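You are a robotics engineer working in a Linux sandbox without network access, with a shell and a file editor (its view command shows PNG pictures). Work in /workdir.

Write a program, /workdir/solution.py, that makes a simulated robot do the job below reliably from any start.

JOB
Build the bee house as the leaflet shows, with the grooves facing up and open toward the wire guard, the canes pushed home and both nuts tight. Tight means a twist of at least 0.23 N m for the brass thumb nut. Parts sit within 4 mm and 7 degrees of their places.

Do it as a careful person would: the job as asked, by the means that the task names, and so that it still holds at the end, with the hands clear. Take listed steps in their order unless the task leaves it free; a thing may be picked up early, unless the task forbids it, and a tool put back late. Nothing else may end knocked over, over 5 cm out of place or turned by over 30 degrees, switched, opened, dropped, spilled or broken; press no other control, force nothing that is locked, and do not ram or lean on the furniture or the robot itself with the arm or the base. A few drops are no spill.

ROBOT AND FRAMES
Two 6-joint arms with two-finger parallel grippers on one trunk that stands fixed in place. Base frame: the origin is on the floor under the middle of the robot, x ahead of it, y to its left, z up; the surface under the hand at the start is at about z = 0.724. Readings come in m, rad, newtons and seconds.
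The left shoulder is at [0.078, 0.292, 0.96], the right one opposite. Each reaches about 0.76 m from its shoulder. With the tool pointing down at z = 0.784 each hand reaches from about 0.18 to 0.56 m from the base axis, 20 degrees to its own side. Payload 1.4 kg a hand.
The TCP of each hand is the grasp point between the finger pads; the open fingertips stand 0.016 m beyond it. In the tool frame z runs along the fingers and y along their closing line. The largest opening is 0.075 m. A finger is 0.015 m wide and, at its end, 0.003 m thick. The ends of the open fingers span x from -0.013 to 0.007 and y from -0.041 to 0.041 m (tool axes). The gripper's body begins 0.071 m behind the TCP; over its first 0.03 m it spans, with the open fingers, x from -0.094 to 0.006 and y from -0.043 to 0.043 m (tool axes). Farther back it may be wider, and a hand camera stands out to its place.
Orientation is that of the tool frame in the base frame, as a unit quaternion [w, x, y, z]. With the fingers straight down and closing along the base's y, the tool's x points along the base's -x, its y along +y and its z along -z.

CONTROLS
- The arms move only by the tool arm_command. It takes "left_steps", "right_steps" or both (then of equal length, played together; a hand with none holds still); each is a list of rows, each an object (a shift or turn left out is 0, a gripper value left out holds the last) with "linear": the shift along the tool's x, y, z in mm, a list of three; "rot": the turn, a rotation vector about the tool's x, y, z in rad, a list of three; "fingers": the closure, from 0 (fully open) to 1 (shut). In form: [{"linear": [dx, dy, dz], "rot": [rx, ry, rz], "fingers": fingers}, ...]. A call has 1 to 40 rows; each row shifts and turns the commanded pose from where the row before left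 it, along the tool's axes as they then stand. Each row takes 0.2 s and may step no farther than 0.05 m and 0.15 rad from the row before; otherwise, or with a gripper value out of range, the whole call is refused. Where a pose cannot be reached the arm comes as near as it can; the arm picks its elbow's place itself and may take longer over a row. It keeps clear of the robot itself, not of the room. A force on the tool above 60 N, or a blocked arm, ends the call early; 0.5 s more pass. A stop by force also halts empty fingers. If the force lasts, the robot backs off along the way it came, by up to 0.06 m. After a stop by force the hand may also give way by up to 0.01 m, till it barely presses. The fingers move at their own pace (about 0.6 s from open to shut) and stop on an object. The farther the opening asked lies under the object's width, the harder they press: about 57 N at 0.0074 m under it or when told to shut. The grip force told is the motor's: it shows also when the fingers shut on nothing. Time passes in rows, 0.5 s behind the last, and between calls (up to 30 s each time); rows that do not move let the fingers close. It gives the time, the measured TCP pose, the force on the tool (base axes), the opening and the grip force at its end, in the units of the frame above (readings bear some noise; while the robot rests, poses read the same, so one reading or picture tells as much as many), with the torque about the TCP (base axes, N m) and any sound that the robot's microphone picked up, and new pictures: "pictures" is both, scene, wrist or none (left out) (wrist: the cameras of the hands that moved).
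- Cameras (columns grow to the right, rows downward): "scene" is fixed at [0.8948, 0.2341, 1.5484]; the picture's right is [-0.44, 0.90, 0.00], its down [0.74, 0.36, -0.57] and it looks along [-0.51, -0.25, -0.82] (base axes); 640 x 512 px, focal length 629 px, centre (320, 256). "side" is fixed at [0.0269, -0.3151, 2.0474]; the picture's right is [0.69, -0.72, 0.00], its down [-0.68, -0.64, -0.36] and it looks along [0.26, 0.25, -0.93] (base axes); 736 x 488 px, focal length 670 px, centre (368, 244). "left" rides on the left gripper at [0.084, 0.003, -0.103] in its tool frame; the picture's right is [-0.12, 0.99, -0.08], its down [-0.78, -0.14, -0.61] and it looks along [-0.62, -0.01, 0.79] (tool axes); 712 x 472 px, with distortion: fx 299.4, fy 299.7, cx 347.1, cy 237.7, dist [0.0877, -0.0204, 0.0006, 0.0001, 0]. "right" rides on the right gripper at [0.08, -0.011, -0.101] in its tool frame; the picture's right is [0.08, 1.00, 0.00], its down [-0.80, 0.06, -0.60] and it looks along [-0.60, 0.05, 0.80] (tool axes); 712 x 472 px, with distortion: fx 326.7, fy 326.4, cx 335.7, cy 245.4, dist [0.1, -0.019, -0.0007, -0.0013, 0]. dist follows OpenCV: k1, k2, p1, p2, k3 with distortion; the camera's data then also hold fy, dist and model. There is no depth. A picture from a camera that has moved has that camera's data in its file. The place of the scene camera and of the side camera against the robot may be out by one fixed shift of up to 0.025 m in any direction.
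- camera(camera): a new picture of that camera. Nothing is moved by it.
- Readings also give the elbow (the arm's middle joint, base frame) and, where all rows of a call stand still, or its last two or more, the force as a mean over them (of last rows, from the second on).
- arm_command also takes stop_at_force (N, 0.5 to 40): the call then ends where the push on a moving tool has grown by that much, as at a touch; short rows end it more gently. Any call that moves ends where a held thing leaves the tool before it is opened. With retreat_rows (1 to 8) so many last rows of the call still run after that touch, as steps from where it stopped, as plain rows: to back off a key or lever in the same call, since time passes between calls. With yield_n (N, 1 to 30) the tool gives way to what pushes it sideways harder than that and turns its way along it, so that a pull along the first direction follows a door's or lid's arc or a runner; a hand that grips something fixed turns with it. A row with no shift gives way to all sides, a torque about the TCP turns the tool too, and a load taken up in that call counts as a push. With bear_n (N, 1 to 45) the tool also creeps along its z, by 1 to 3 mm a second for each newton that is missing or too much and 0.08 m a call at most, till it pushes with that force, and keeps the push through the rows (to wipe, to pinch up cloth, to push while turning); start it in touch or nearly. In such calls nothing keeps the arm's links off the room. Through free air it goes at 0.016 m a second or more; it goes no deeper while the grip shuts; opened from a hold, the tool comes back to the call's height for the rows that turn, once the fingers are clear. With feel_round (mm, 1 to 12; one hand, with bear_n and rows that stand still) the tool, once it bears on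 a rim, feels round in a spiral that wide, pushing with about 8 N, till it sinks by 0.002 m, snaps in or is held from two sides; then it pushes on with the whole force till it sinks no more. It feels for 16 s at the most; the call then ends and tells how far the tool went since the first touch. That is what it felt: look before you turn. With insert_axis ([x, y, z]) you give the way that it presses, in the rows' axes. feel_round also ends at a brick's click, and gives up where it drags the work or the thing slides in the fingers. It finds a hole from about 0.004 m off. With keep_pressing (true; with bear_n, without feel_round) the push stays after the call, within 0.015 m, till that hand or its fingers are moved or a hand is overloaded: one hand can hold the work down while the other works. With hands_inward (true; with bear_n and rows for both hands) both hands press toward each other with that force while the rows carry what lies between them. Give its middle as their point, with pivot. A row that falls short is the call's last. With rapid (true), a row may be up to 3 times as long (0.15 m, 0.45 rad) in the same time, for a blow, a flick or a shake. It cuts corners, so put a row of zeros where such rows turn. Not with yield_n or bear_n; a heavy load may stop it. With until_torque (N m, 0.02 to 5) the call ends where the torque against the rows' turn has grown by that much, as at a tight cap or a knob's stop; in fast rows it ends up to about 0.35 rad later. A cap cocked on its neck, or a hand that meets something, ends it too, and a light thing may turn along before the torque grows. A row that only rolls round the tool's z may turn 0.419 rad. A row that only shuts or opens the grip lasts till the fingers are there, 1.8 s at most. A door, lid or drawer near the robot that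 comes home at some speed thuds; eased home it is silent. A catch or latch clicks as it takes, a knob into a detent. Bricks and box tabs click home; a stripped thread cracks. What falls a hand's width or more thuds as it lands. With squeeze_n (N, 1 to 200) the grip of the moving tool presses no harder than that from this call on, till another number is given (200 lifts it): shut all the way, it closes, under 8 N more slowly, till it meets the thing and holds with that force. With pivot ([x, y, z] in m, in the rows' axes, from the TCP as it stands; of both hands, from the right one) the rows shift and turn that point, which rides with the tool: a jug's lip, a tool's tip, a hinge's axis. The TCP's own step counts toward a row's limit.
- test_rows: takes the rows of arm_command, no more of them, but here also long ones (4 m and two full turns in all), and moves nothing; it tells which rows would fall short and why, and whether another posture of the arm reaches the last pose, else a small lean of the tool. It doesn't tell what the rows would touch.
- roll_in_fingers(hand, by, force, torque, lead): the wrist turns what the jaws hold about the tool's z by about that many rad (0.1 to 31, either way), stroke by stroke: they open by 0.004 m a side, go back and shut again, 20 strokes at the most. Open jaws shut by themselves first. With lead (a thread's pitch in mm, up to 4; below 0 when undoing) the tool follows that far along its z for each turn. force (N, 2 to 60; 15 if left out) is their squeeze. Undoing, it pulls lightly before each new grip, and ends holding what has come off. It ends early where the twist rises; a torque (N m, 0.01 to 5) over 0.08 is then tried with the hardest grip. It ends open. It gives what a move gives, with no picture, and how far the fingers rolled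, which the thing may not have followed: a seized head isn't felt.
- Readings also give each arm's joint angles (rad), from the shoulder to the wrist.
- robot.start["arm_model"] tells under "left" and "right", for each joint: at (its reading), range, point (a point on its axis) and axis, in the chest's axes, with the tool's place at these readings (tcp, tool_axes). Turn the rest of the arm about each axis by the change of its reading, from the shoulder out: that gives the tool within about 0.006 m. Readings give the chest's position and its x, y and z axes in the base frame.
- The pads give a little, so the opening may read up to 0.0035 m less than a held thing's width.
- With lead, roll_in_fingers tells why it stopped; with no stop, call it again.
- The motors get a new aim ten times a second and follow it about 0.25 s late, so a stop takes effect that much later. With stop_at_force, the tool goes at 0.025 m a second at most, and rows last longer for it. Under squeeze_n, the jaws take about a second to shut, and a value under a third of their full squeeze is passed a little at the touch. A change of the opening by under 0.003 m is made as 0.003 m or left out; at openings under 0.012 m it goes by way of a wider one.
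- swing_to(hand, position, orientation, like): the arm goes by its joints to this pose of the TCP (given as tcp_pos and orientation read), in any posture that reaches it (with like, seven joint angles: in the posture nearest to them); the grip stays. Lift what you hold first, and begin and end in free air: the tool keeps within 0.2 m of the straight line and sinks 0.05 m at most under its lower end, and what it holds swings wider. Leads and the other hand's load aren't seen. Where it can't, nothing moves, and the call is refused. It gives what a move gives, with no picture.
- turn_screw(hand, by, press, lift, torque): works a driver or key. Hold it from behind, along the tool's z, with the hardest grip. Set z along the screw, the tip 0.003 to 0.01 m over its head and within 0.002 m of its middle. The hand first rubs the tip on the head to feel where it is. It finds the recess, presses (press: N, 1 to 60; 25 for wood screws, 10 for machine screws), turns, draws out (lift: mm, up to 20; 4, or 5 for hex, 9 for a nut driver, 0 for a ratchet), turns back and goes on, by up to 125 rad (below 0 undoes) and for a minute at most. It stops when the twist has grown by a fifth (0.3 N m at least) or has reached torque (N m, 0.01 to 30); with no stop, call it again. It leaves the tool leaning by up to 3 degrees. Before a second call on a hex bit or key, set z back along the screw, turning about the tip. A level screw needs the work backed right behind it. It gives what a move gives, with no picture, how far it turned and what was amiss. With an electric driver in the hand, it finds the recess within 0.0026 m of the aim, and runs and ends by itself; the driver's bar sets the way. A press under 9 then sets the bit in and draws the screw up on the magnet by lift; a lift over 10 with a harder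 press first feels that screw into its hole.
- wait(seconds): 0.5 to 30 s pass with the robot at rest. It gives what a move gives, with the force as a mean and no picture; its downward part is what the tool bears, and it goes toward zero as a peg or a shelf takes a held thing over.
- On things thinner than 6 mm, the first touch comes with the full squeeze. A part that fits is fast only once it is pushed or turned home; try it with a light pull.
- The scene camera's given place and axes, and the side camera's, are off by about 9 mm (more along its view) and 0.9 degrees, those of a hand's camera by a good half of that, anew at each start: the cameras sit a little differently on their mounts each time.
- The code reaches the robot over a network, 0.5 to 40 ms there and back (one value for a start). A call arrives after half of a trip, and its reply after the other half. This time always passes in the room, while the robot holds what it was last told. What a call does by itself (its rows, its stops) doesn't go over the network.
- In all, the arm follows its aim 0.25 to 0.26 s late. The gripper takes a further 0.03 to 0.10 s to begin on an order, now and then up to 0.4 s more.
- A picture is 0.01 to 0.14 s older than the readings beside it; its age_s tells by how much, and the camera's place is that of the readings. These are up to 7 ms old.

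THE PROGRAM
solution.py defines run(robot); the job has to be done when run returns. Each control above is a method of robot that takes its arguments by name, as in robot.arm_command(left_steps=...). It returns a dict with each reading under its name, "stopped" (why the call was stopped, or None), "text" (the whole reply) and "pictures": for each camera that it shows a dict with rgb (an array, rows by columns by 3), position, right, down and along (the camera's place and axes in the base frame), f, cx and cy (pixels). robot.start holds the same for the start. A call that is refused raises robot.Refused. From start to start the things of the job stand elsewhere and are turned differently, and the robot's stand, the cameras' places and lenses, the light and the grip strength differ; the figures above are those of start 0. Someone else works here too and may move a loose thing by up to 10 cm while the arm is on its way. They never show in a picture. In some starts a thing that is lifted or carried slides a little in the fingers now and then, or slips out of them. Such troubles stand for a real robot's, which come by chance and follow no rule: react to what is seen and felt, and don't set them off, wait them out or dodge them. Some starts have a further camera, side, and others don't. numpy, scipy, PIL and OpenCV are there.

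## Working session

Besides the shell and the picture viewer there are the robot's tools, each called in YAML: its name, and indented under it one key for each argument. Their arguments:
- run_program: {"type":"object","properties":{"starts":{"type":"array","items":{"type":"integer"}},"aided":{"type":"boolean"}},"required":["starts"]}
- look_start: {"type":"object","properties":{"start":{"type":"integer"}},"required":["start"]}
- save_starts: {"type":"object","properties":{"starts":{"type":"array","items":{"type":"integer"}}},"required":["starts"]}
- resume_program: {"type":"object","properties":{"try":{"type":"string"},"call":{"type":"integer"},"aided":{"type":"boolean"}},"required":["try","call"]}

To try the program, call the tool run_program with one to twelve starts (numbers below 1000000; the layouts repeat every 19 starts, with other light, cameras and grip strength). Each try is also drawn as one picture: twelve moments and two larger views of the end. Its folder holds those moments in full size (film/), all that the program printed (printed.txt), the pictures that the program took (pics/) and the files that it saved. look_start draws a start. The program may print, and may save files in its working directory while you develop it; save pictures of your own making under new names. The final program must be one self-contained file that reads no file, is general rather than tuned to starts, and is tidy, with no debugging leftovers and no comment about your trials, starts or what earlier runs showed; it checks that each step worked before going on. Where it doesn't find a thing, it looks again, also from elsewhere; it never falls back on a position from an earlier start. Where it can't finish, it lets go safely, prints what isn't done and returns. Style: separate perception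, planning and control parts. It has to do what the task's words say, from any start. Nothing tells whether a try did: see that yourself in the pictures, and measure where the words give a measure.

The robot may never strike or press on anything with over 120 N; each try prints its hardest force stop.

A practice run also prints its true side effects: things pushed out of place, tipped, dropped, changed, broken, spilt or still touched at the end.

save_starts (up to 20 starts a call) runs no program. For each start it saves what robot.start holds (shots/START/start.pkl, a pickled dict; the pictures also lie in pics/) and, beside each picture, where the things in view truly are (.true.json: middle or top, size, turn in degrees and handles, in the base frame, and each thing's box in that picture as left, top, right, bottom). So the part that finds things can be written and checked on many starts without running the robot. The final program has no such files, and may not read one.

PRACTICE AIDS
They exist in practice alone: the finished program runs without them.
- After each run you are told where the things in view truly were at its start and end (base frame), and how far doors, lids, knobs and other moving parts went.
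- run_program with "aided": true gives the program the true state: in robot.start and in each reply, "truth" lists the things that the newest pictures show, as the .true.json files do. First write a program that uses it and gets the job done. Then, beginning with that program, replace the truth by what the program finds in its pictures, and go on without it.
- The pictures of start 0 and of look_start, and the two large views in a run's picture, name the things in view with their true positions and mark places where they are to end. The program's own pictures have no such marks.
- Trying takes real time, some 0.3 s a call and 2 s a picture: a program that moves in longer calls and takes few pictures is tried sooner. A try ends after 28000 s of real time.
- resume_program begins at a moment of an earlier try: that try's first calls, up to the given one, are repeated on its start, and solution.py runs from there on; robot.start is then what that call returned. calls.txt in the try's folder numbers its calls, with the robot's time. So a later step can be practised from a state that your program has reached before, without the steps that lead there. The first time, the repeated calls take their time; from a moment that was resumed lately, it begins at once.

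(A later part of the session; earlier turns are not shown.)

View /workdir/tmp/a.png

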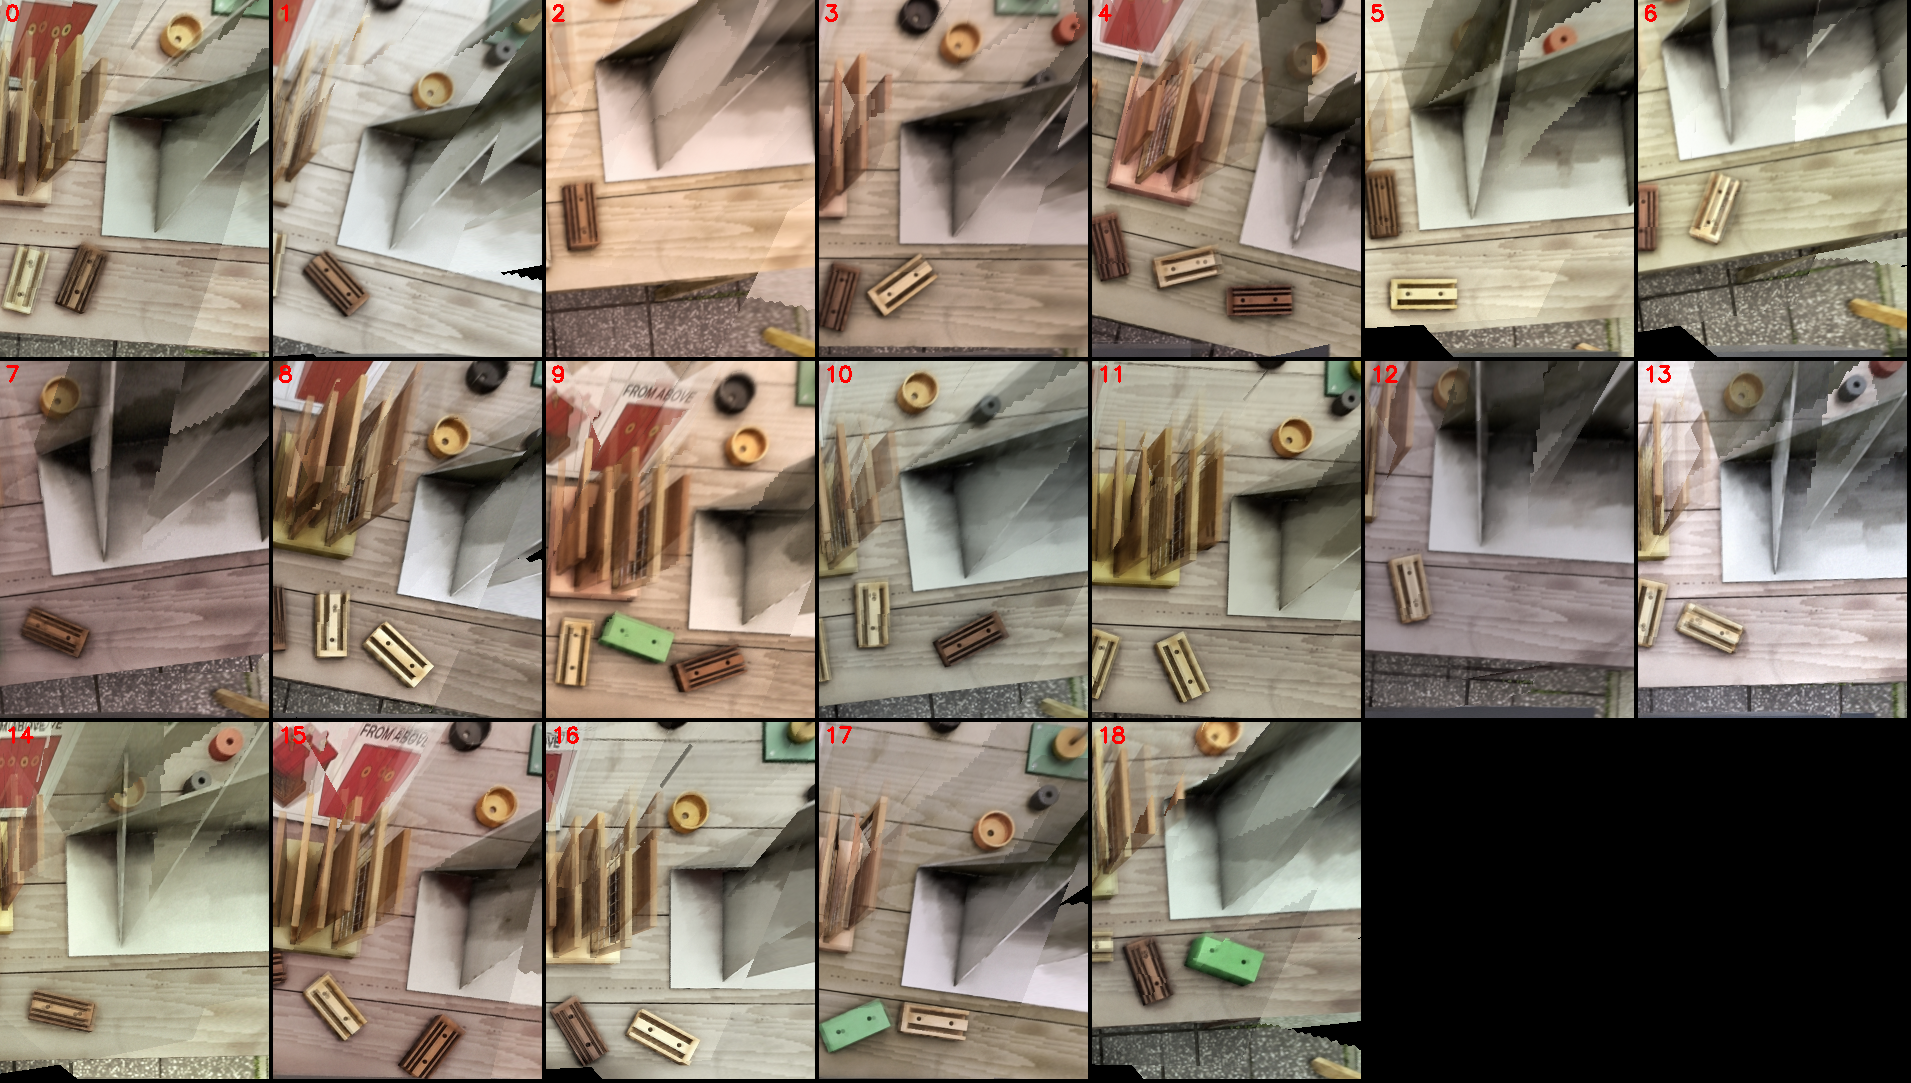

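```bash
cd /workdir && ls && ls src dev && wc -l src/*.py dev/*.py && cat mk py && cat src/10_geometry.py
```

```text
__pycache__
anchor.py
dev
fitkin.py
mk
pics
py
runs
sfm.py
shots
solution.py
src
start0
tmp
tools.py
dev:
base.py
e1.py
e2.py
e3.py
e4.py
lib.py
rec.py

src:
10_geometry.py
20_shapes.py
30_perception.py
35_calibration.py
60_hand.py
  185 src/10_geometry.py
  229 src/20_shapes.py
  261 src/30_perception.py
  138 src/35_calibration.py
   40 src/60_hand.py
   67 dev/base.py
   21 dev/e1.py
   10 dev/e2.py
   14 dev/e3.py
   17 dev/e4.py
   63 dev/lib.py
   20 dev/rec.py
 1065 total
#!/bin/bash
cd /workdir; if [ -z "$1" ]; then cat src/*.py > solution.py; else cat src/*.py dev/rec.py dev/$1.py > solution.py; fi; python3 -m py_compile solution.py && wc -l solution.py
#!/bin/bash
cd /workdir; PYTHONPATH=/workdir:/workdir/tmp:$PYTHONPATH exec python3 "$@"
"""Builds the bee house of the leaflet with two arms and their wrist cameras.

Lengths are in millimetres, poses are 4 x 4 matrices in the base frame, joint
angles are in radians and all other angles in degrees.
"""
import itertools
from functools import cached_property

import cv2
import numpy as np
from scipy import ndimage
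from scipy.spatial import ConvexHull
from scipy.spatial.transform import Rotation


# =============================================================================
# Geometry: poses and the kinematics of the arms
# =============================================================================

X, Y, Z = np.eye(3)
DOWN = np.diag([-1.0, 1.0, -1.0, 1.0])


def rigid(rotation, position):
    rotation, position = np.asarray(rotation, float), np.asarray(position, float)
    result = np.zeros(np.broadcast_shapes(rotation.shape[:-2], position.shape[:-1]) + (4, 4))
    result[..., :3, :3], result[..., :3, 3], result[..., 3, 3] = rotation, position, 1.0
    return result


def shift(x=0.0, y=0.0, z=0.0):
    return rigid(np.eye(3), np.stack(np.broadcast_arrays(x, y, z), -1))


def spin(axis, radians):
    """Rotation about the x (0), y (1) or z (2) axis."""
    result = np.zeros(np.shape(radians) + (4, 4))
    i, j = (axis + 1) % 3, (axis + 2) % 3
    result[..., axis, axis] = result[..., 3, 3] = 1.0
    result[..., i, i] = result[..., j, j] = np.cos(radians)
    result[..., j, i], result[..., i, j] = np.sin(radians), -np.sin(radians)
    return result


def pose(x=0.0, y=0.0, z=0.0, yaw=0.0, tilt=0.0, lean=0.0):
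    """A pose that is turned about z, leans about its x and has its nose tilted up."""
    return shift(x, y, z) @ spin(2, np.radians(yaw)) @ spin(0, np.radians(lean)) @ spin(1, -np.radians(tilt))


def coordinates(frame):
    """The six arguments of pose() that give this pose."""
    yaw = np.arctan2(-frame[..., 0, 1], frame[..., 1, 1])
    tilt = np.arctan2(frame[..., 2, 0], frame[..., 2, 2])
    lean = np.arcsin(np.clip(frame[..., 2, 1], -1, 1))
    return np.concatenate([frame[..., :3, 3], np.degrees(np.stack([yaw, tilt, lean], -1))], -1)


def inverse(frame):
    back = np.swapaxes(frame[..., :3, :3], -1, -2)
    return rigid(back, -(back @ frame[..., :3, 3:])[..., 0])


def rotate(frame, vectors):
    return np.asarray(vectors, float) @ np.swapaxes(frame[..., :3, :3], -1, -2)


def transform(frame, points):
    points = np.asarray(points, float)
    origin = frame[..., :3, 3] if points.ndim == 1 else frame[..., None, :3, 3]
    return rotate(frame, points) + origin


def twist(step):
    """The pose given by a shift and a rotation vector."""
    return rigid(Rotation.from_rotvec(step[..., 3:]).as_matrix(), step[..., :3])


def untwist(frame):
    return np.concatenate([frame[..., :3, 3], Rotation.from_matrix(frame[..., :3, :3]).as_rotvec()], -1)


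def norm(vectors):
    return np.linalg.norm(vectors, axis=-1)


def unit(vectors):
    return vectors / np.maximum(norm(vectors), 1e-9)[..., None]


def dot(a, b):
    return np.sum(a * b, axis=-1)


def wrap(degrees):
    return (degrees + 180.0) % 360.0 - 180.0


class Kinematics:
    """One arm: what its joint readings mean, and where its tool truly is for them."""

    LOW = np.array([-2.583, -1.535, 0.035, -1.535, 0.035, -2.059])
    HIGH = np.array([3.019, 2.059, 3.054, 1.535, 3.106, 2.059])
    UPPER_ARM, FOREARM, WRIST, HAND = 264.0, (245.0, 60.0), 74.0, (166.3, -44.0)
    TOOL_AXES = spin(1, np.pi / 2)
    # The errors, six of each: joint offsets, joint sag per N m, twist of the shoulder, twist of the camera.
    USUAL = np.r_[0, 0.003, -0.007, 0, 0, 0, 0, 0.0007, 0.0013, 0.013, 0.023, 0, 0, 0, 0, 0, -0.013, 0, np.zeros(6)]
    SPREAD = np.r_[0.02, 0.012, 0.012, 0.05, 0.04, 0.05, 1e-6, 0.0005, 0.0005, 0.003, 0.005, 1e-6,
                   4, 4, 4, 0.007, 0.008, 1e-6, 4, 4, 4, 0.006, 0.006, 0.006]

    def __init__(self, side):
        self.sign = 1 if side == "right" else -1
        self.base = np.array([60.0, -300.0 * self.sign, 960.0])
        self.errors = self.USUAL.copy()
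        self.bracket = np.eye(4)

    def links(self, joints):
        """The frames of the six joints and of the tool."""
        q, sign = np.moveaxis(joints, -1, 0), self.sign
        steps = [shift(*self.base) @ spin(2, sign * q[0]),
                 shift(20) @ spin(1, q[1]),
                 shift(z=self.UPPER_ARM) @ spin(1, q[2] - np.pi / 2),
                 shift(self.FOREARM[0], 0, self.FOREARM[1]) @ spin(1, q[3]),
                 shift(self.WRIST) @ spin(2, sign * (np.pi / 2 - q[4])),
                 spin(0, sign * q[5]),
                 shift(self.HAND[0], 0, self.HAND[1]) @ self.TOOL_AXES]
        return list(itertools.accumulate(steps, np.matmul))

    def nominal_tool(self, joints):
        return self.links(joints)[-1]

    def nominal_joints(self, tool):
        """Joint angles for a tool pose, with the elbow up; not a number where it is too far."""
        wrist = transform(tool, [self.HAND[1], 0, -self.HAND[0]]) - self.base
        azimuth = np.arctan2(wrist[..., 1], wrist[..., 0])
        local = spin(2, -azimuth) @ tool
        sweep = np.arcsin(np.clip(local[..., 1, 2], -1, 1))
        pitch = np.arctan2(-local[..., 2, 2], local[..., 0, 2])
        reach = norm(wrist[..., :2]) - 20 - self.WRIST * np.cos(pitch)
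        height = wrist[..., 2] + self.WRIST * np.sin(pitch)
        upper, fore = self.UPPER_ARM, np.hypot(*self.FOREARM)
        with np.errstate(invalid="ignore"):
            bend = np.arccos((reach ** 2 + height ** 2 - upper ** 2 - fore ** 2) / (2 * upper * fore))
        shoulder = np.arctan2(reach, height) - np.arctan2(fore * np.sin(bend), upper + fore * np.cos(bend))
        elbow = bend + np.arctan2(self.FOREARM[1], self.FOREARM[0])
        rest = spin(2, -sweep) @ spin(1, -pitch) @ local @ self.TOOL_AXES.T
        roll = np.arctan2(rest[..., 2, 1], rest[..., 1, 1])
        return np.stack([self.sign * azimuth, shoulder, elbow, pitch - shoulder - elbow + np.pi / 2,
                         np.pi / 2 - self.sign * sweep, self.sign * roll], -1)

    def gravity(self, joints):
        """The torque of the arm's weight at each joint (N m)."""
        links = self.links(joints)
        masses = [(1, 1.47, (0, 0, 132)), (2, 0.98, (122, 0, 30)), (3, 0.47, (37, 0, 0)), (5, 1.0, (50, 0, -3))]
        axes = [(2, self.sign), (1, 1), (1, 1), (1, 1), (2, -self.sign), (0, self.sign)]
        torques = []
        for joint, (axis, sign) in enumerate(axes):
            lever = sum(mass * (transform(links[link], centre) - links[joint][..., :3, 3])
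                        for link, mass, centre in masses if link >= joint)
            torques.append(sign * dot(links[joint][..., :3, axis], np.cross(lever, -0.00981 * Z)))
        return np.stack(torques, -1)

    def joint_error(self, joints, errors):
        return errors[..., :6] + errors[..., 6:12] * self.gravity(joints)

    def seat(self, errors):
        return shift(*self.base) @ twist(errors[..., 12:18]) @ shift(*-self.base)

    def tool(self, joints, errors=None):
        errors = self.errors if errors is None else errors
        return self.seat(errors) @ self.nominal_tool(joints + self.joint_error(joints, errors))

    def mount(self, errors=None):
        """The camera's pose in the tool frame."""
        errors = self.errors if errors is None else errors
        return rigid(np.eye(3), errors[..., 18:21]) @ self.bracket @ twist(errors[..., 18:] * [0, 0, 0, 1, 1, 1])

    def joints(self, tool):
        """The joint readings at which the tool truly has this pose."""
        true = self.nominal_joints(inverse(self.seat(self.errors)) @ tool)
        return true - self.joint_error(true - self.errors[:6], self.errors)

    def margin(self, joints):
        """The least distance of any joint from its limit or of the elbow from straight (rad)."""
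        room = np.minimum(joints - self.LOW, self.HIGH - joints).min(-1)
        return np.nan_to_num(np.minimum(room, 0.5 * (joints[..., 2] - 0.45)), nan=-1.0)
```

```bash
cd /workdir && cat src/00*.py src/20_shapes.py src/30_perception.py
```

```text
# =============================================================================
# Shapes: the parts of the kit and the gripper
# =============================================================================

CORNERS = np.array(list(itertools.product((0, 1), repeat=3)))
FACES = [(0, 1, 3, 2), (4, 6, 7, 5), (0, 4, 5, 1), (2, 3, 7, 6), (0, 2, 6, 4), (1, 5, 7, 3)]


def corners(low, high):
    return np.where(CORNERS, high, low).astype(float)


def face_planes(solids):
    """The outward planes of solids that are given by their eight corners."""
    faces = solids[..., FACES, :]
    normal = unit(np.cross(faces[..., 2, :] - faces[..., 0, :], faces[..., 3, :] - faces[..., 1, :]))
    middle = faces.mean(-2)
    normal *= np.sign(dot(normal, middle - solids.mean(-2, keepdims=True)))[..., None]
    return np.concatenate([normal, -dot(normal, middle)[..., None]], -1)


class Shape:
    """What a part looks like and where it is solid, in a frame under its middle with x toward its back.

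    Each edge sample has a point, a tangent, the normals of the faces that meet there, the direction
    of its darker side, a radius if it is the outline of a round bar, its length and a weight.
    """

    EDGE = np.dtype([(name, float, 3) for name in ("point", "tangent", "face", "other", "dark")]
                    + [(name, float) for name in ("radius", "length", "weight")])

    def __init__(self, name, level, symmetry=1, hue=(0, 0)):
        self.name, self.level, self.symmetry, self.hue = name, level, symmetry, hue
        self.edges = np.zeros(0, self.EDGE)
        self.boxes = np.zeros((0, 2, 3))
        self.solids = np.zeros((0, 8, 3))

    def add(self, points, **fields):
        edges = np.zeros(len(points), self.EDGE)
        edges["point"] = points
        for name, value in fields.items():
            edges[name] = value
        self.edges = np.concatenate([self.edges, edges])

    def line(self, start, end, face=0.0, other=0.0, dark=0.0, radius=0.0, weight=1.0):
        start, end = np.array(start, float), np.array(end, float)
        length = norm(end - start)
        count = int(np.ceil(length / 3.7))
        points = start + np.outer((np.arange(count) + 0.5) / count, end - start)
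        self.add(points, tangent=unit(end - start), face=face, other=other, dark=dark, radius=radius,
                 length=length / count, weight=weight)

    def ring(self, centre, radius, face, hole=True, weight=1.0):
        angles = np.linspace(0, 2 * np.pi, 16, endpoint=False)
        across = np.roll(face, 1)
        outward = np.outer(np.cos(angles), across) + np.outer(np.sin(angles), np.cross(face, across))
        self.add(centre + radius * outward, tangent=np.cross(face, outward), face=face,
                 other=0.0 if hole else outward, dark=-outward * hole, length=radius * np.pi / 8, weight=weight)

    def pit(self, x0, x1, y0, y1, z, open_front=False):
        self.line((x0, y0, z), (x1, y0, z), Z, dark=Y)
        self.line((x0, y1, z), (x1, y1, z), Z, dark=-Y)
        self.line((x1, y0, z), (x1, y1, z), Z, dark=-X)
        if not open_front:
            self.line((x0, y0, z), (x0, y1, z), Z, dark=X)

    def bulk(self, low, high, round_axes=0.0):
        middle, half = np.add(low, high) / 2, np.subtract(high, low) / 2 * (1 - 0.3 * np.asarray(round_axes))
        self.boxes = np.concatenate([self.boxes, [[low, high]]])
        self.solids = np.concatenate([self.solids, [corners(middle - half, middle + half)]])

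    def box(self, low, high, foot=0.4):
        self.bulk(low, high)
        points = corners(low, high)
        for i, j in itertools.combinations(range(8), 2):
            shared = np.flatnonzero(CORNERS[i] == CORNERS[j])
            weight = foot if CORNERS[j, 2] == 0 else 1.0
            if len(shared) == 2 and weight:
                face, other = (np.eye(3)[axis] * (2 * CORNERS[i, axis] - 1) for axis in shared)
                self.line(points[i], points[j], face, other, weight=weight)

    def bar(self, start, end, radius, weight=1.0):
        across = 1 - np.abs(unit(np.subtract(end, start)))
        self.bulk(start - radius * across, end + radius * across, across)
        for side in (-1, 1):
            self.line(start, end, radius=side * radius, weight=weight)

    @cached_property
    def bounds(self):
        return np.array([self.boxes[:, 0].min(0), self.boxes[:, 1].max(0)])

    @cached_property
    def half_turn(self):
        """The move that turns the shape round within its own outline."""
        return pose(self.bounds[:, 0].sum(), yaw=180)


DECK, DOWEL_TOP, ROD_TOP, ROD_X, ROD_Y = 26.0, 96.0, 126.0, 25.0, 34.5
SIDE_SLOT, FRONT_SLOT, BACK_SLOT = 69.0, -64.0, 58.0
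BORE_Y, BORE_Z = 12.4, 12.0


def floor_shape():
    shape = Shape("floor", DECK)
    shape.box((-78, -83, 0), (71, 83, DECK))
    for y in (-SIDE_SLOT, 0, SIDE_SLOT):
        shape.pit(-50.3, 50.3, y - 4.3, y + 4.3, DECK)
    for x in (FRONT_SLOT, BACK_SLOT):
        shape.pit(x - 4.3, x + 4.3, -73.3, 73.3, DECK)
    for y in (-ROD_Y, ROD_Y):
        shape.bar((-ROD_X, y, DECK), (-ROD_X, y, DOWEL_TOP - 2), 2.95)
        shape.bar((ROD_X, y, DECK), (ROD_X, y, ROD_TOP - 24), 2.5)
        shape.bar((ROD_X, y, ROD_TOP - 24), (ROD_X, y, ROD_TOP), 2.9)
    return shape


def layer_shape(name, height, grooves=()):
    shape = Shape(name, height)
    shape.box((-49.9, -22.45, 0), (49.9, 22.45, height))
    for x in (-ROD_X, ROD_X):
        shape.ring((x, 0, height), 3.4, Z, weight=2.0)
    for (inner, outer, end), side in itertools.product(grooves, (-1, 1)):
        shape.pit(-49.9, end, *sorted((side * inner, side * outer)), height, open_front=True)
    if grooves:
        point = shape.edges["point"]
        gaps = [(np.abs(point[:, 1]) > inner - 1) & (np.abs(point[:, 1]) < outer + 1) for inner, outer, _ in grooves]
        shape.edges = shape.edges[~(np.any(gaps, 0) & (point[:, 0] < -49.8) & (point[:, 2] == height))]
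    return shape


def block_shape():
    shape = layer_shape("cane block", 24.0)
    shape.hue = (-1.0, 0)
    for y in (-BORE_Y, BORE_Y):
        shape.ring((-49.9, y, BORE_Z), 6.3, -X, weight=2.0)
    return shape


def wall_shape(name, half_length, wired=False):
    shape = Shape(name, 90.0, symmetry=2)
    shape.box((-half_length, -3.85, 0.2), (half_length, 3.85, 89.8), foot=1.0)
    if wired:
        for side in (-1, 1):
            shape.line((-63, 4 * side, 81), (63, 4 * side, 81), side * Y)
            for x in (-64, 64):
                shape.line((x, 4 * side, 20), (x, 4 * side, 80), side * Y)
    return shape


def cane_shape():
    shape = Shape("cane", 0.0, symmetry=2, hue=(-1.0, 0.9))
    shape.bar((-49, 0, 0), (49, 0, 0), 6.0)
    for end in (-1, 1):
        shape.ring((end * 49.5, 0, 0), 5.9, end * X, hole=False, weight=0.7)
        shape.ring((end * 50, 0, 0), 4.0, end * X)
    return shape


def roof_shape():
    shape = Shape("roof", 12.0, hue=(0.8, -0.3))
    shape.box((-81.9, -82, 0), (70.1, 82, 12))
    shape.box((-81.4, -8.6, 12), (69.4, 8.6, 26.2))
    for y in (-ROD_Y, ROD_Y):
        shape.ring((ROD_X, y, 12), 3.4, Z, weight=4.0)
    return shape


def nut_shape():
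    shape = Shape("nut", 26.2, symmetry=0, hue=(0, 0.5))
    shape.bar((0, 0, 0), (0, 0, 15.8), 8.0)
    shape.bar((0, 0, 15.8), (0, 0, 26.2), 11.8)
    shape.ring((0, 0, 26.2), 11.7, Z, hole=False)
    shape.ring((0, 0, 26.2), 2.95, Z, weight=2.0)
    shape.ring((0, 0, 15.8), 11.8, -Z, hole=False, weight=0.6)
    shape.ring((0, 0, 0), 8.0, -Z, hole=False, weight=0.4)
    return shape


def plate_shape(name, half_length, half_width, height):
    shape = Shape(name, height, symmetry=2)
    shape.box((-half_length, -half_width, 0), (half_length, half_width, height))
    return shape


RACK_SLOTS, RACK_BOTTOM, CANE_HEIGHT = (-56.0, -28.0, 0.0, 28.0, 56.0), 5.7, 12.0


def loaded_rack_shape():
    shape = plate_shape("loaded wall rack", 82, 68, 20)
    shape.level = RACK_BOTTOM + 90
    for y, half_length in zip(RACK_SLOTS, (49.5, 72.7, 49.5, 72.7, 49.5)):
        shape.box((-half_length, y - 3.85, 20), (half_length, y + 3.85, shape.level))
    return shape


FLOOR, ROOF, CANE, NUT = floor_shape(), roof_shape(), cane_shape(), nut_shape()
PALE_TRAY = layer_shape("pale tray", 16.0, [(8.15, 16.9, 40.1)])
DARK_TRAY = layer_shape("dark tray", 16.0, [(6.15, 10.85, 40.6), (14.15, 18.85, 40.6)])
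BLOCK = block_shape()
SHORT_WALL, LONG_WALL = wall_shape("short wall", 49.6), wall_shape("long wall", 72.7)
GUARD = wall_shape("wire guard", 72.7, wired=True)
WALL_RACK, LOADED_RACK = plate_shape("wall rack", 82, 68, 20), loaded_rack_shape()
CANE_RACK = plate_shape("cane rack", 30, 70, 5.5)


def gripper_solids(width):
    """The fingers and the body of the gripper in the tool frame, as they hide things from its camera."""
    sections = [(16, -4, 5, 3), (-16, -13, 7, 7), (-52, -40, 6, 27), (-72, -55, 6, 27)]
    rims = [[(x, thickness * side, z) for x in (far, near) for side in (0, 1)] for z, far, near, thickness in sections]
    finger = np.array([lower + upper for lower, upper in itertools.pairwise(rims)], float) + width / 2 * Y
    return np.concatenate([finger, finger * [1, -1, 1], [corners((-94, -45, -130), (6, 45, -64))]])


class Part:
    """A thing in the room: its shape and its pose as last seen."""

    def __init__(self, shape, frame):
        self.shape, self.pose = shape, frame

    @property
    def solids(self):
        return transform(self.pose, self.shape.solids)

    def covers(self, points, margin=0.0):
        """Which points lie within the part's outline, seen along its z."""
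        local, (low, high) = transform(inverse(self.pose), points)[..., :2], self.shape.bounds[:, :2]
        return ((local > low - margin) & (local < high + margin)).all(-1)


# =============================================================================
# Perception: pictures, edge fitting and searching
# =============================================================================

def camera_pose(picture):
    axes = np.column_stack([picture["right"], picture["down"], picture["along"]])
    return rigid(Rotation.from_matrix(axes).as_matrix(), 1000 * np.asarray(picture["position"]))


def sample(image, pixels):
    pixels = pixels.astype(np.float32)
    flat = pixels.reshape(len(pixels), -1, 2)
    return cv2.remap(image, flat, None, cv2.INTER_LINEAR).reshape(pixels.shape[:-1] + image.shape[2:])


def blocked(solids, eye, points, margin):
    """Which points lie behind one of the solids, grown by the margin."""
    hidden = np.zeros(len(points), bool)
    for planes in face_planes(solids):
        start = planes[:, :3] @ eye + planes[:, 3] - margin
        end = points @ planes[:, :3].T + planes[:, 3] - margin
        if ((start > 0) & (end.min(0, initial=1.0) > 0)).any():
            continue
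        with np.errstate(divide="ignore", invalid="ignore"):
            crossing = start / (start - end)
        enter = np.where(start > 0, np.where(end < 0, crossing, 2.0), 0.0).max(1)
        leave = np.where((start <= 0) & (end > 0), crossing, 1.0).min(1)
        hidden |= enter < leave
    return hidden


class View:
    """A picture of a wrist camera, with the pose of the camera and the gripper in front of it."""

    def __init__(self, picture, arm, joints, width):
        self.rgb, self.arm, self.joints, self.width = np.asarray(picture["rgb"], np.uint8), arm, joints, width
        self.focal = picture["f"]
        self.matrix = np.array([[self.focal, 0, picture["cx"]], [0, picture.get("fy", self.focal), picture["cy"]],
                                [0, 0, 1.0]])
        self.distortion = np.array(picture.get("dist", np.zeros(5)), float)
        self.pose = arm.tool(joints) @ arm.mount()
        self.bracket = inverse(arm.nominal_tool(joints)) @ camera_pose(picture)

    @property
    def eye(self):
        return self.pose[:3, 3]

    @property
    def gripper(self):
        return transform(self.pose @ inverse(self.arm.mount()), gripper_solids(self.width))

    def project(self, points):
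        """Pixels of points; those that the camera cannot see land outside the picture."""
        local = transform(inverse(self.pose), points)
        depth = np.maximum(local[..., 2], 1.0)
        x, y = local[..., 0] / depth, local[..., 1] / depth
        k1, k2, p1, p2, k3 = self.distortion
        square = x * x + y * y
        bounded = np.minimum(square, 2.5)
        radial = 1 + bounded * (k1 + bounded * (k2 + bounded * k3))
        bent = np.stack([x * radial + 2 * p1 * x * y + p2 * (square + 2 * x * x),
                         y * radial + 2 * p2 * x * y + p1 * (square + 2 * y * y)], -1)
        pixels = bent * np.diag(self.matrix)[:2] + self.matrix[:2, 2]
        return np.where(((local[..., 2] > 20) & (square < 2.5))[..., None], pixels, -100.0)

    def inside(self, pixels, border=3):
        return ((pixels > border) & (pixels < np.array(self.rgb.shape[1::-1]) - 1 - border)).all(-1)

    def rays(self, pixels):
        """Directions of pixels in the camera's frame, with a depth of one."""
        flat = cv2.undistortPointsIter(np.reshape(pixels, (-1, 1, 2)).astype(float), self.matrix, self.distortion,
                                       None, None, (cv2.TERM_CRITERIA_COUNT, 12, 0))
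        return np.column_stack([flat[:, 0], np.ones(len(flat))])

    @cached_property
    def colours(self):
        """Brightness and two colour differences, lightly smoothed."""
        mix = np.float32([[0.3, 0.5, 0.2], [0.9, -0.9, 0], [0.45, 0.45, -0.9]])
        return cv2.GaussianBlur(self.rgb.astype(np.float32) @ mix.T, (0, 0), 0.6)

    @cached_property
    def clear(self):
        """Mask of the pixels that the gripper leaves free."""
        mask = np.ones(self.rgb.shape[:2], np.uint8)
        rows, columns = np.mgrid[:mask.shape[0]:4, :mask.shape[1]:4]
        far = transform(self.pose, 1000 * self.rays(np.stack([columns, rows], -1)))
        free = ~blocked(self.gripper, self.eye, far, 3.0)
        return cv2.resize(free.reshape(rows.shape).astype(np.uint8), mask.shape[::-1], interpolation=cv2.INTER_NEAREST)


def visible_edges(part, view, solids):
    """The edge samples of a part that a view shows, moved into the base frame."""
    edges = part.shape.edges.copy()
    edges["point"] = transform(part.pose, edges["point"])
    for name in ("tangent", "face", "other", "dark"):
        edges[name] = rotate(part.pose, edges[name])
    sight = unit(view.eye - edges["point"])
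    edges["point"] += edges["radius"][:, None] * unit(np.cross(edges["tangent"], sight))
    facing = np.maximum(dot(edges["face"], sight), dot(edges["other"], sight))
    shown = (facing > np.where(edges["dark"].any(1), 0.17, 0.02)) | (edges["radius"] != 0)
    shown &= (np.abs(dot(edges["tangent"], sight)) < 0.985) & view.inside(view.project(edges["point"]))
    edges = edges[shown]
    for hiders, margin in ((part.solids, -0.2), (view.gripper, 1.5), (solids, 0.7)):
        edges = edges[~blocked(hiders, view.eye, edges["point"], margin)]
    return edges


def match_edges(edges, view, reach):
    """For each edge sample the picture's best edge within reach (px): its pixel, offset, trust and share."""
    pixels = view.project(edges["point"])
    along = (view.project(edges["point"] + 0.1 * edges["tangent"]) - pixels) * 10
    share = edges["weight"] * np.minimum(1.0, norm(along) * edges["length"] / 3)
    along = unit(along)
    across = along[:, ::-1] * [1, -1]
    polarity = np.sign(dot(view.project(edges["point"] + 0.1 * edges["dark"]) - pixels, across))
    offsets = np.arange(-reach - 1.5, reach + 1.6, 0.5)
    grid = pixels[:, None, None] + offsets[:, None, None] * across[:, None, None] \
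        + np.array([-1.0, 0, 1])[:, None] * along[:, None, None]
    patch = sample(view.colours, grid)
    profile = patch.mean(2)
    slope = (profile[:, 3:] - profile[:, :-3]) / 1.5
    drift = norm(patch[:, :, 2] - patch[:, :, 0]) / 2
    strength = norm(slope) * (slope[..., 0] * polarity[:, None] <= 0)
    offsets = (offsets[3:] + offsets[:-3])[1:-1] / 2
    before, peak, after = strength[:, :-2], strength[:, 1:-1], strength[:, 2:]
    contrast = np.maximum(peak - drift[:, 2:-3], 0) / (profile[:, 2:-3, 0] + 40)
    trust = (peak >= before) * (peak > after) * contrast ** 2 / (contrast ** 2 + 0.025 ** 2)
    best = np.arange(len(edges)), np.argmax(trust * contrast ** 0.3 * np.exp(-(offsets / reach) ** 2), 1)
    bend = np.minimum(before[best] - 2 * peak[best] + after[best], -1e-6)
    offset = offsets[best[1]] + np.clip(0.25 * (before[best] - after[best]) / bend, -0.25, 0.25)
    return pixels + offset[:, None] * across, offset, trust[best], share


class Fit:
    """Moves parts, and cameras too, until the parts' edges lie on the edges in the pictures.

    `spreads` tells for each part or view that may move how far off it may be (mm and degrees, in
    its own frame); `others` are the parts that may hide them.
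    """

    def __init__(self, parts, views, others, spreads, reaches=(4, 3, 2, 1, 0.5, 0.5)):
        self.parts, self.views, self.others = parts, views, others
        self.free = list(spreads)
        self.priors = [item.pose for item in self.free]
        self.stiffness = np.concatenate([np.r_[s[:3], np.radians(s[3:])] for s in spreads.values()]) ** -2.0
        for reach in reaches:
            self.improve(reach)

    def block(self, item):
        index = self.free.index(item)
        return slice(6 * index, 6 * index + 6)

    def improve(self, reach):
        table = [np.zeros((0, len(self.stiffness) + 3))]
        self.seen = dict.fromkeys(self.parts, 0.0)
        self.found = dict.fromkeys(self.parts, 0.0)
        for part in self.parts:
            solids = np.concatenate([np.zeros((0, 8, 3))] + [p.solids for p in self.others if p is not part])
            for view in self.views:
                edges = visible_edges(part, view, solids)
                if not len(edges):
                    continue
                sight = edges["point"] - view.eye
                span = np.clip(np.ceil(2 * reach * view.focal / np.median(norm(sight))) / 2, 1.5, 16)
                pixels, offset, trust, share = match_edges(edges, view, span)
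                normal = unit(np.cross(rotate(view.pose, view.rays(pixels)), edges["tangent"]))
                normal *= (view.focal / dot(sight, view.pose[:3, 2]))[:, None]
                row = np.zeros((len(edges), len(self.stiffness)))
                for item, sign in ((part, 1), (view, -1)):
                    if item in self.free:
                        back = inverse(item.pose)
                        local = rotate(back, normal)
                        row[:, self.block(item)] = sign * np.c_[local, np.cross(transform(back, edges["point"]), local)]
                table.append(np.column_stack([row, dot(normal, sight), trust * share, np.full(len(row), span)]))
                self.seen[part] += share.sum()
                self.found[part] += np.sum(share * trust * np.exp(-(offset / 1.2) ** 4))
        table = np.concatenate(table)
        rows, (errors, weights, spans) = table[:, :-3], table[:, -3:].T
        moved = np.concatenate([untwist(inverse(prior) @ item.pose) for prior, item in zip(self.priors, self.free)])
        step = np.zeros(len(moved))
        for scale in np.outer([1.0, 0.6, 0.4, 0.35], spans):
            weighted = rows.T * (weights / (1 + ((errors + rows @ step) / scale) ** 2) ** 2 / np.maximum(scale, 0.8) ** 2)
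            self.covariance = np.linalg.inv(weighted @ rows + np.diag(self.stiffness))
            step = -self.covariance @ (weighted @ errors + self.stiffness * moved)
        for item in self.free:
            item.pose = item.pose @ twist(step[self.block(item)])

    def quality(self, part):
        """The share of the part's visible edges that the pictures confirm."""
        return self.found[part] / (self.seen[part] + 5.0)


class EdgeMap:
    """The edges and colours of some views, drawn onto one level plane; shapes are searched for in it."""

    CELL, RIM = 1.5, 85

    def __init__(self, views, height, low, high):
        self.origin = np.asarray(low, float)
        self.size = np.ceil((np.asarray(high) - low) / self.CELL).astype(int)
        xs, ys = (np.float32(start + self.CELL * np.arange(-self.RIM, count + self.RIM))
                  for start, count in zip(self.origin, self.size))
        plane = np.array([[0, self.CELL, xs[0]], [self.CELL, 0, ys[0]], [0, 0, height], [0, 0, 1]])
        total = np.zeros((len(xs), len(ys), 6), np.float32)
        weight = np.full(total.shape[:2], 0.1, np.float32)
        for view in views:
            pixels, _ = cv2.initUndistortRectifyMap(view.matrix, view.distortion, np.eye(3),
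                                                    np.linalg.inv(inverse(view.pose)[:3] @ plane),
                                                    weight.shape[::-1], cv2.CV_32FC2)
            (x, y, z), (a, b, c) = view.eye.tolist(), view.pose[:3, 2].tolist()
            square = (xs[:, None] - x) ** 2 + (ys - y) ** 2 + float(height - z) ** 2
            depth = a * (xs[:, None] - x) + b * (ys - y) + c * float(height - z)
            usable = (3.5 * depth * np.abs(depth) > square) * sample(view.clear, pixels)
            share = np.clip(float(view.focal * (z - height)) / square, 0, 0.8) ** 2 * cv2.erode(usable, np.ones((5, 5)))
            total += share[..., None] * self.describe(sample(view.colours, pixels))
            weight += share
        field = total / weight[..., None]
        angles = np.radians(np.arange(24, dtype=np.float32) * 15)
        plain = [field[..., 0] * np.cos(2 * a) + field[..., 1] * np.sin(2 * a) for a in angles[:12]]
        signed = [0.4 * plain[i % 12] - 0.8 * (field[..., 2] * np.cos(a) + field[..., 3] * np.sin(a))
                  for i, a in enumerate(angles)]
        self.layers = [np.round(60 * layer).astype(np.int16) for layer in plain + signed]
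        self.hues = field[..., 4:] - cv2.blur(field[..., 4:], (150, 150))

    @staticmethod
    def describe(colours):
        """Edge direction (as a doubled angle) and brightness slope, both levelling off at strong edges, and hue."""
        scale = 1 / (cv2.blur(colours[..., 0], (3, 3)) + 40)[..., None]
        dx, dy = (cv2.Sobel(colours, -1, *order, scale=0.125) * scale for order in ((0, 1), (1, 0)))
        xx, xy, yy = (np.einsum("ijk,ijk->ij", a, b) for a, b in ((dx, dx), (dx, dy), (dy, dy)))
        energy = xx + yy + 0.045 ** 2
        return np.dstack([(xx - yy) / energy, 2 * xy / energy, dx[..., 0] / energy ** 0.5, dy[..., 0] / energy ** 0.5,
                          colours[..., 1:] * scale])

    def search(self, shape):
        """The places (x, y, yaw, score) of a shape whose level lies in this plane, the likeliest first."""
        edges = shape.edges
        edges = edges[(np.abs(edges["point"][:, 2] - shape.level) < 1) & (np.abs(edges["tangent"][:, 2]) < 0.1)]
        share = np.cumsum(edges["weight"] * edges["length"])
        edges = edges[np.searchsorted(share, (np.arange(140) + 0.5) / 140 * share[-1])]
        signed = edges["dark"].any(1)
        across = np.where(signed[:, None], edges["dark"], np.cross(edges["tangent"], Z))
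        facing = np.degrees(np.arctan2(across[:, 1], across[:, 0]))
        points = np.concatenate([edges["point"] + edges["radius"][:, None] * across, 0.92 * edges["point"][::3]])
        tint = np.round(60 * np.clip(8 * self.hues @ np.float32(shape.hue), -1, 1)).astype(np.int16)
        yaws = np.arange(0, 360 / shape.symmetry, 170 / norm(points[:, :2]).max()) if shape.symmetry else [0.0]
        best, best_yaw = np.zeros(self.size, np.int16), np.zeros(self.size, np.float32)
        for yaw in yaws:
            cells = np.round(rotate(pose(yaw=yaw), points)[:, :2] / self.CELL).astype(int) + self.RIM
            sector = np.round((facing + yaw) / 15).astype(int)
            layers = [self.layers[index] for index in np.where(signed, 12 + sector % 24, sector % 12)]
            score = np.zeros(self.size, np.int16)
            for (i, j), layer in itertools.zip_longest(cells, layers, fillvalue=tint):
                score += layer[i:i + self.size[0], j:j + self.size[1]]
            best_yaw[score > best] = yaw
            np.maximum(best, score, out=best)
        peaks = np.argwhere((best == ndimage.maximum_filter(best, 9)) & (best > 1700))
        peaks = peaks[np.argsort(-best[tuple(peaks.T)])]
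        return [(*(self.origin + self.CELL * peak), best_yaw[tuple(peak)], best[tuple(peak)] / 8400) for peak in peaks]cat: 'src/00*.py': No such file or directory
```

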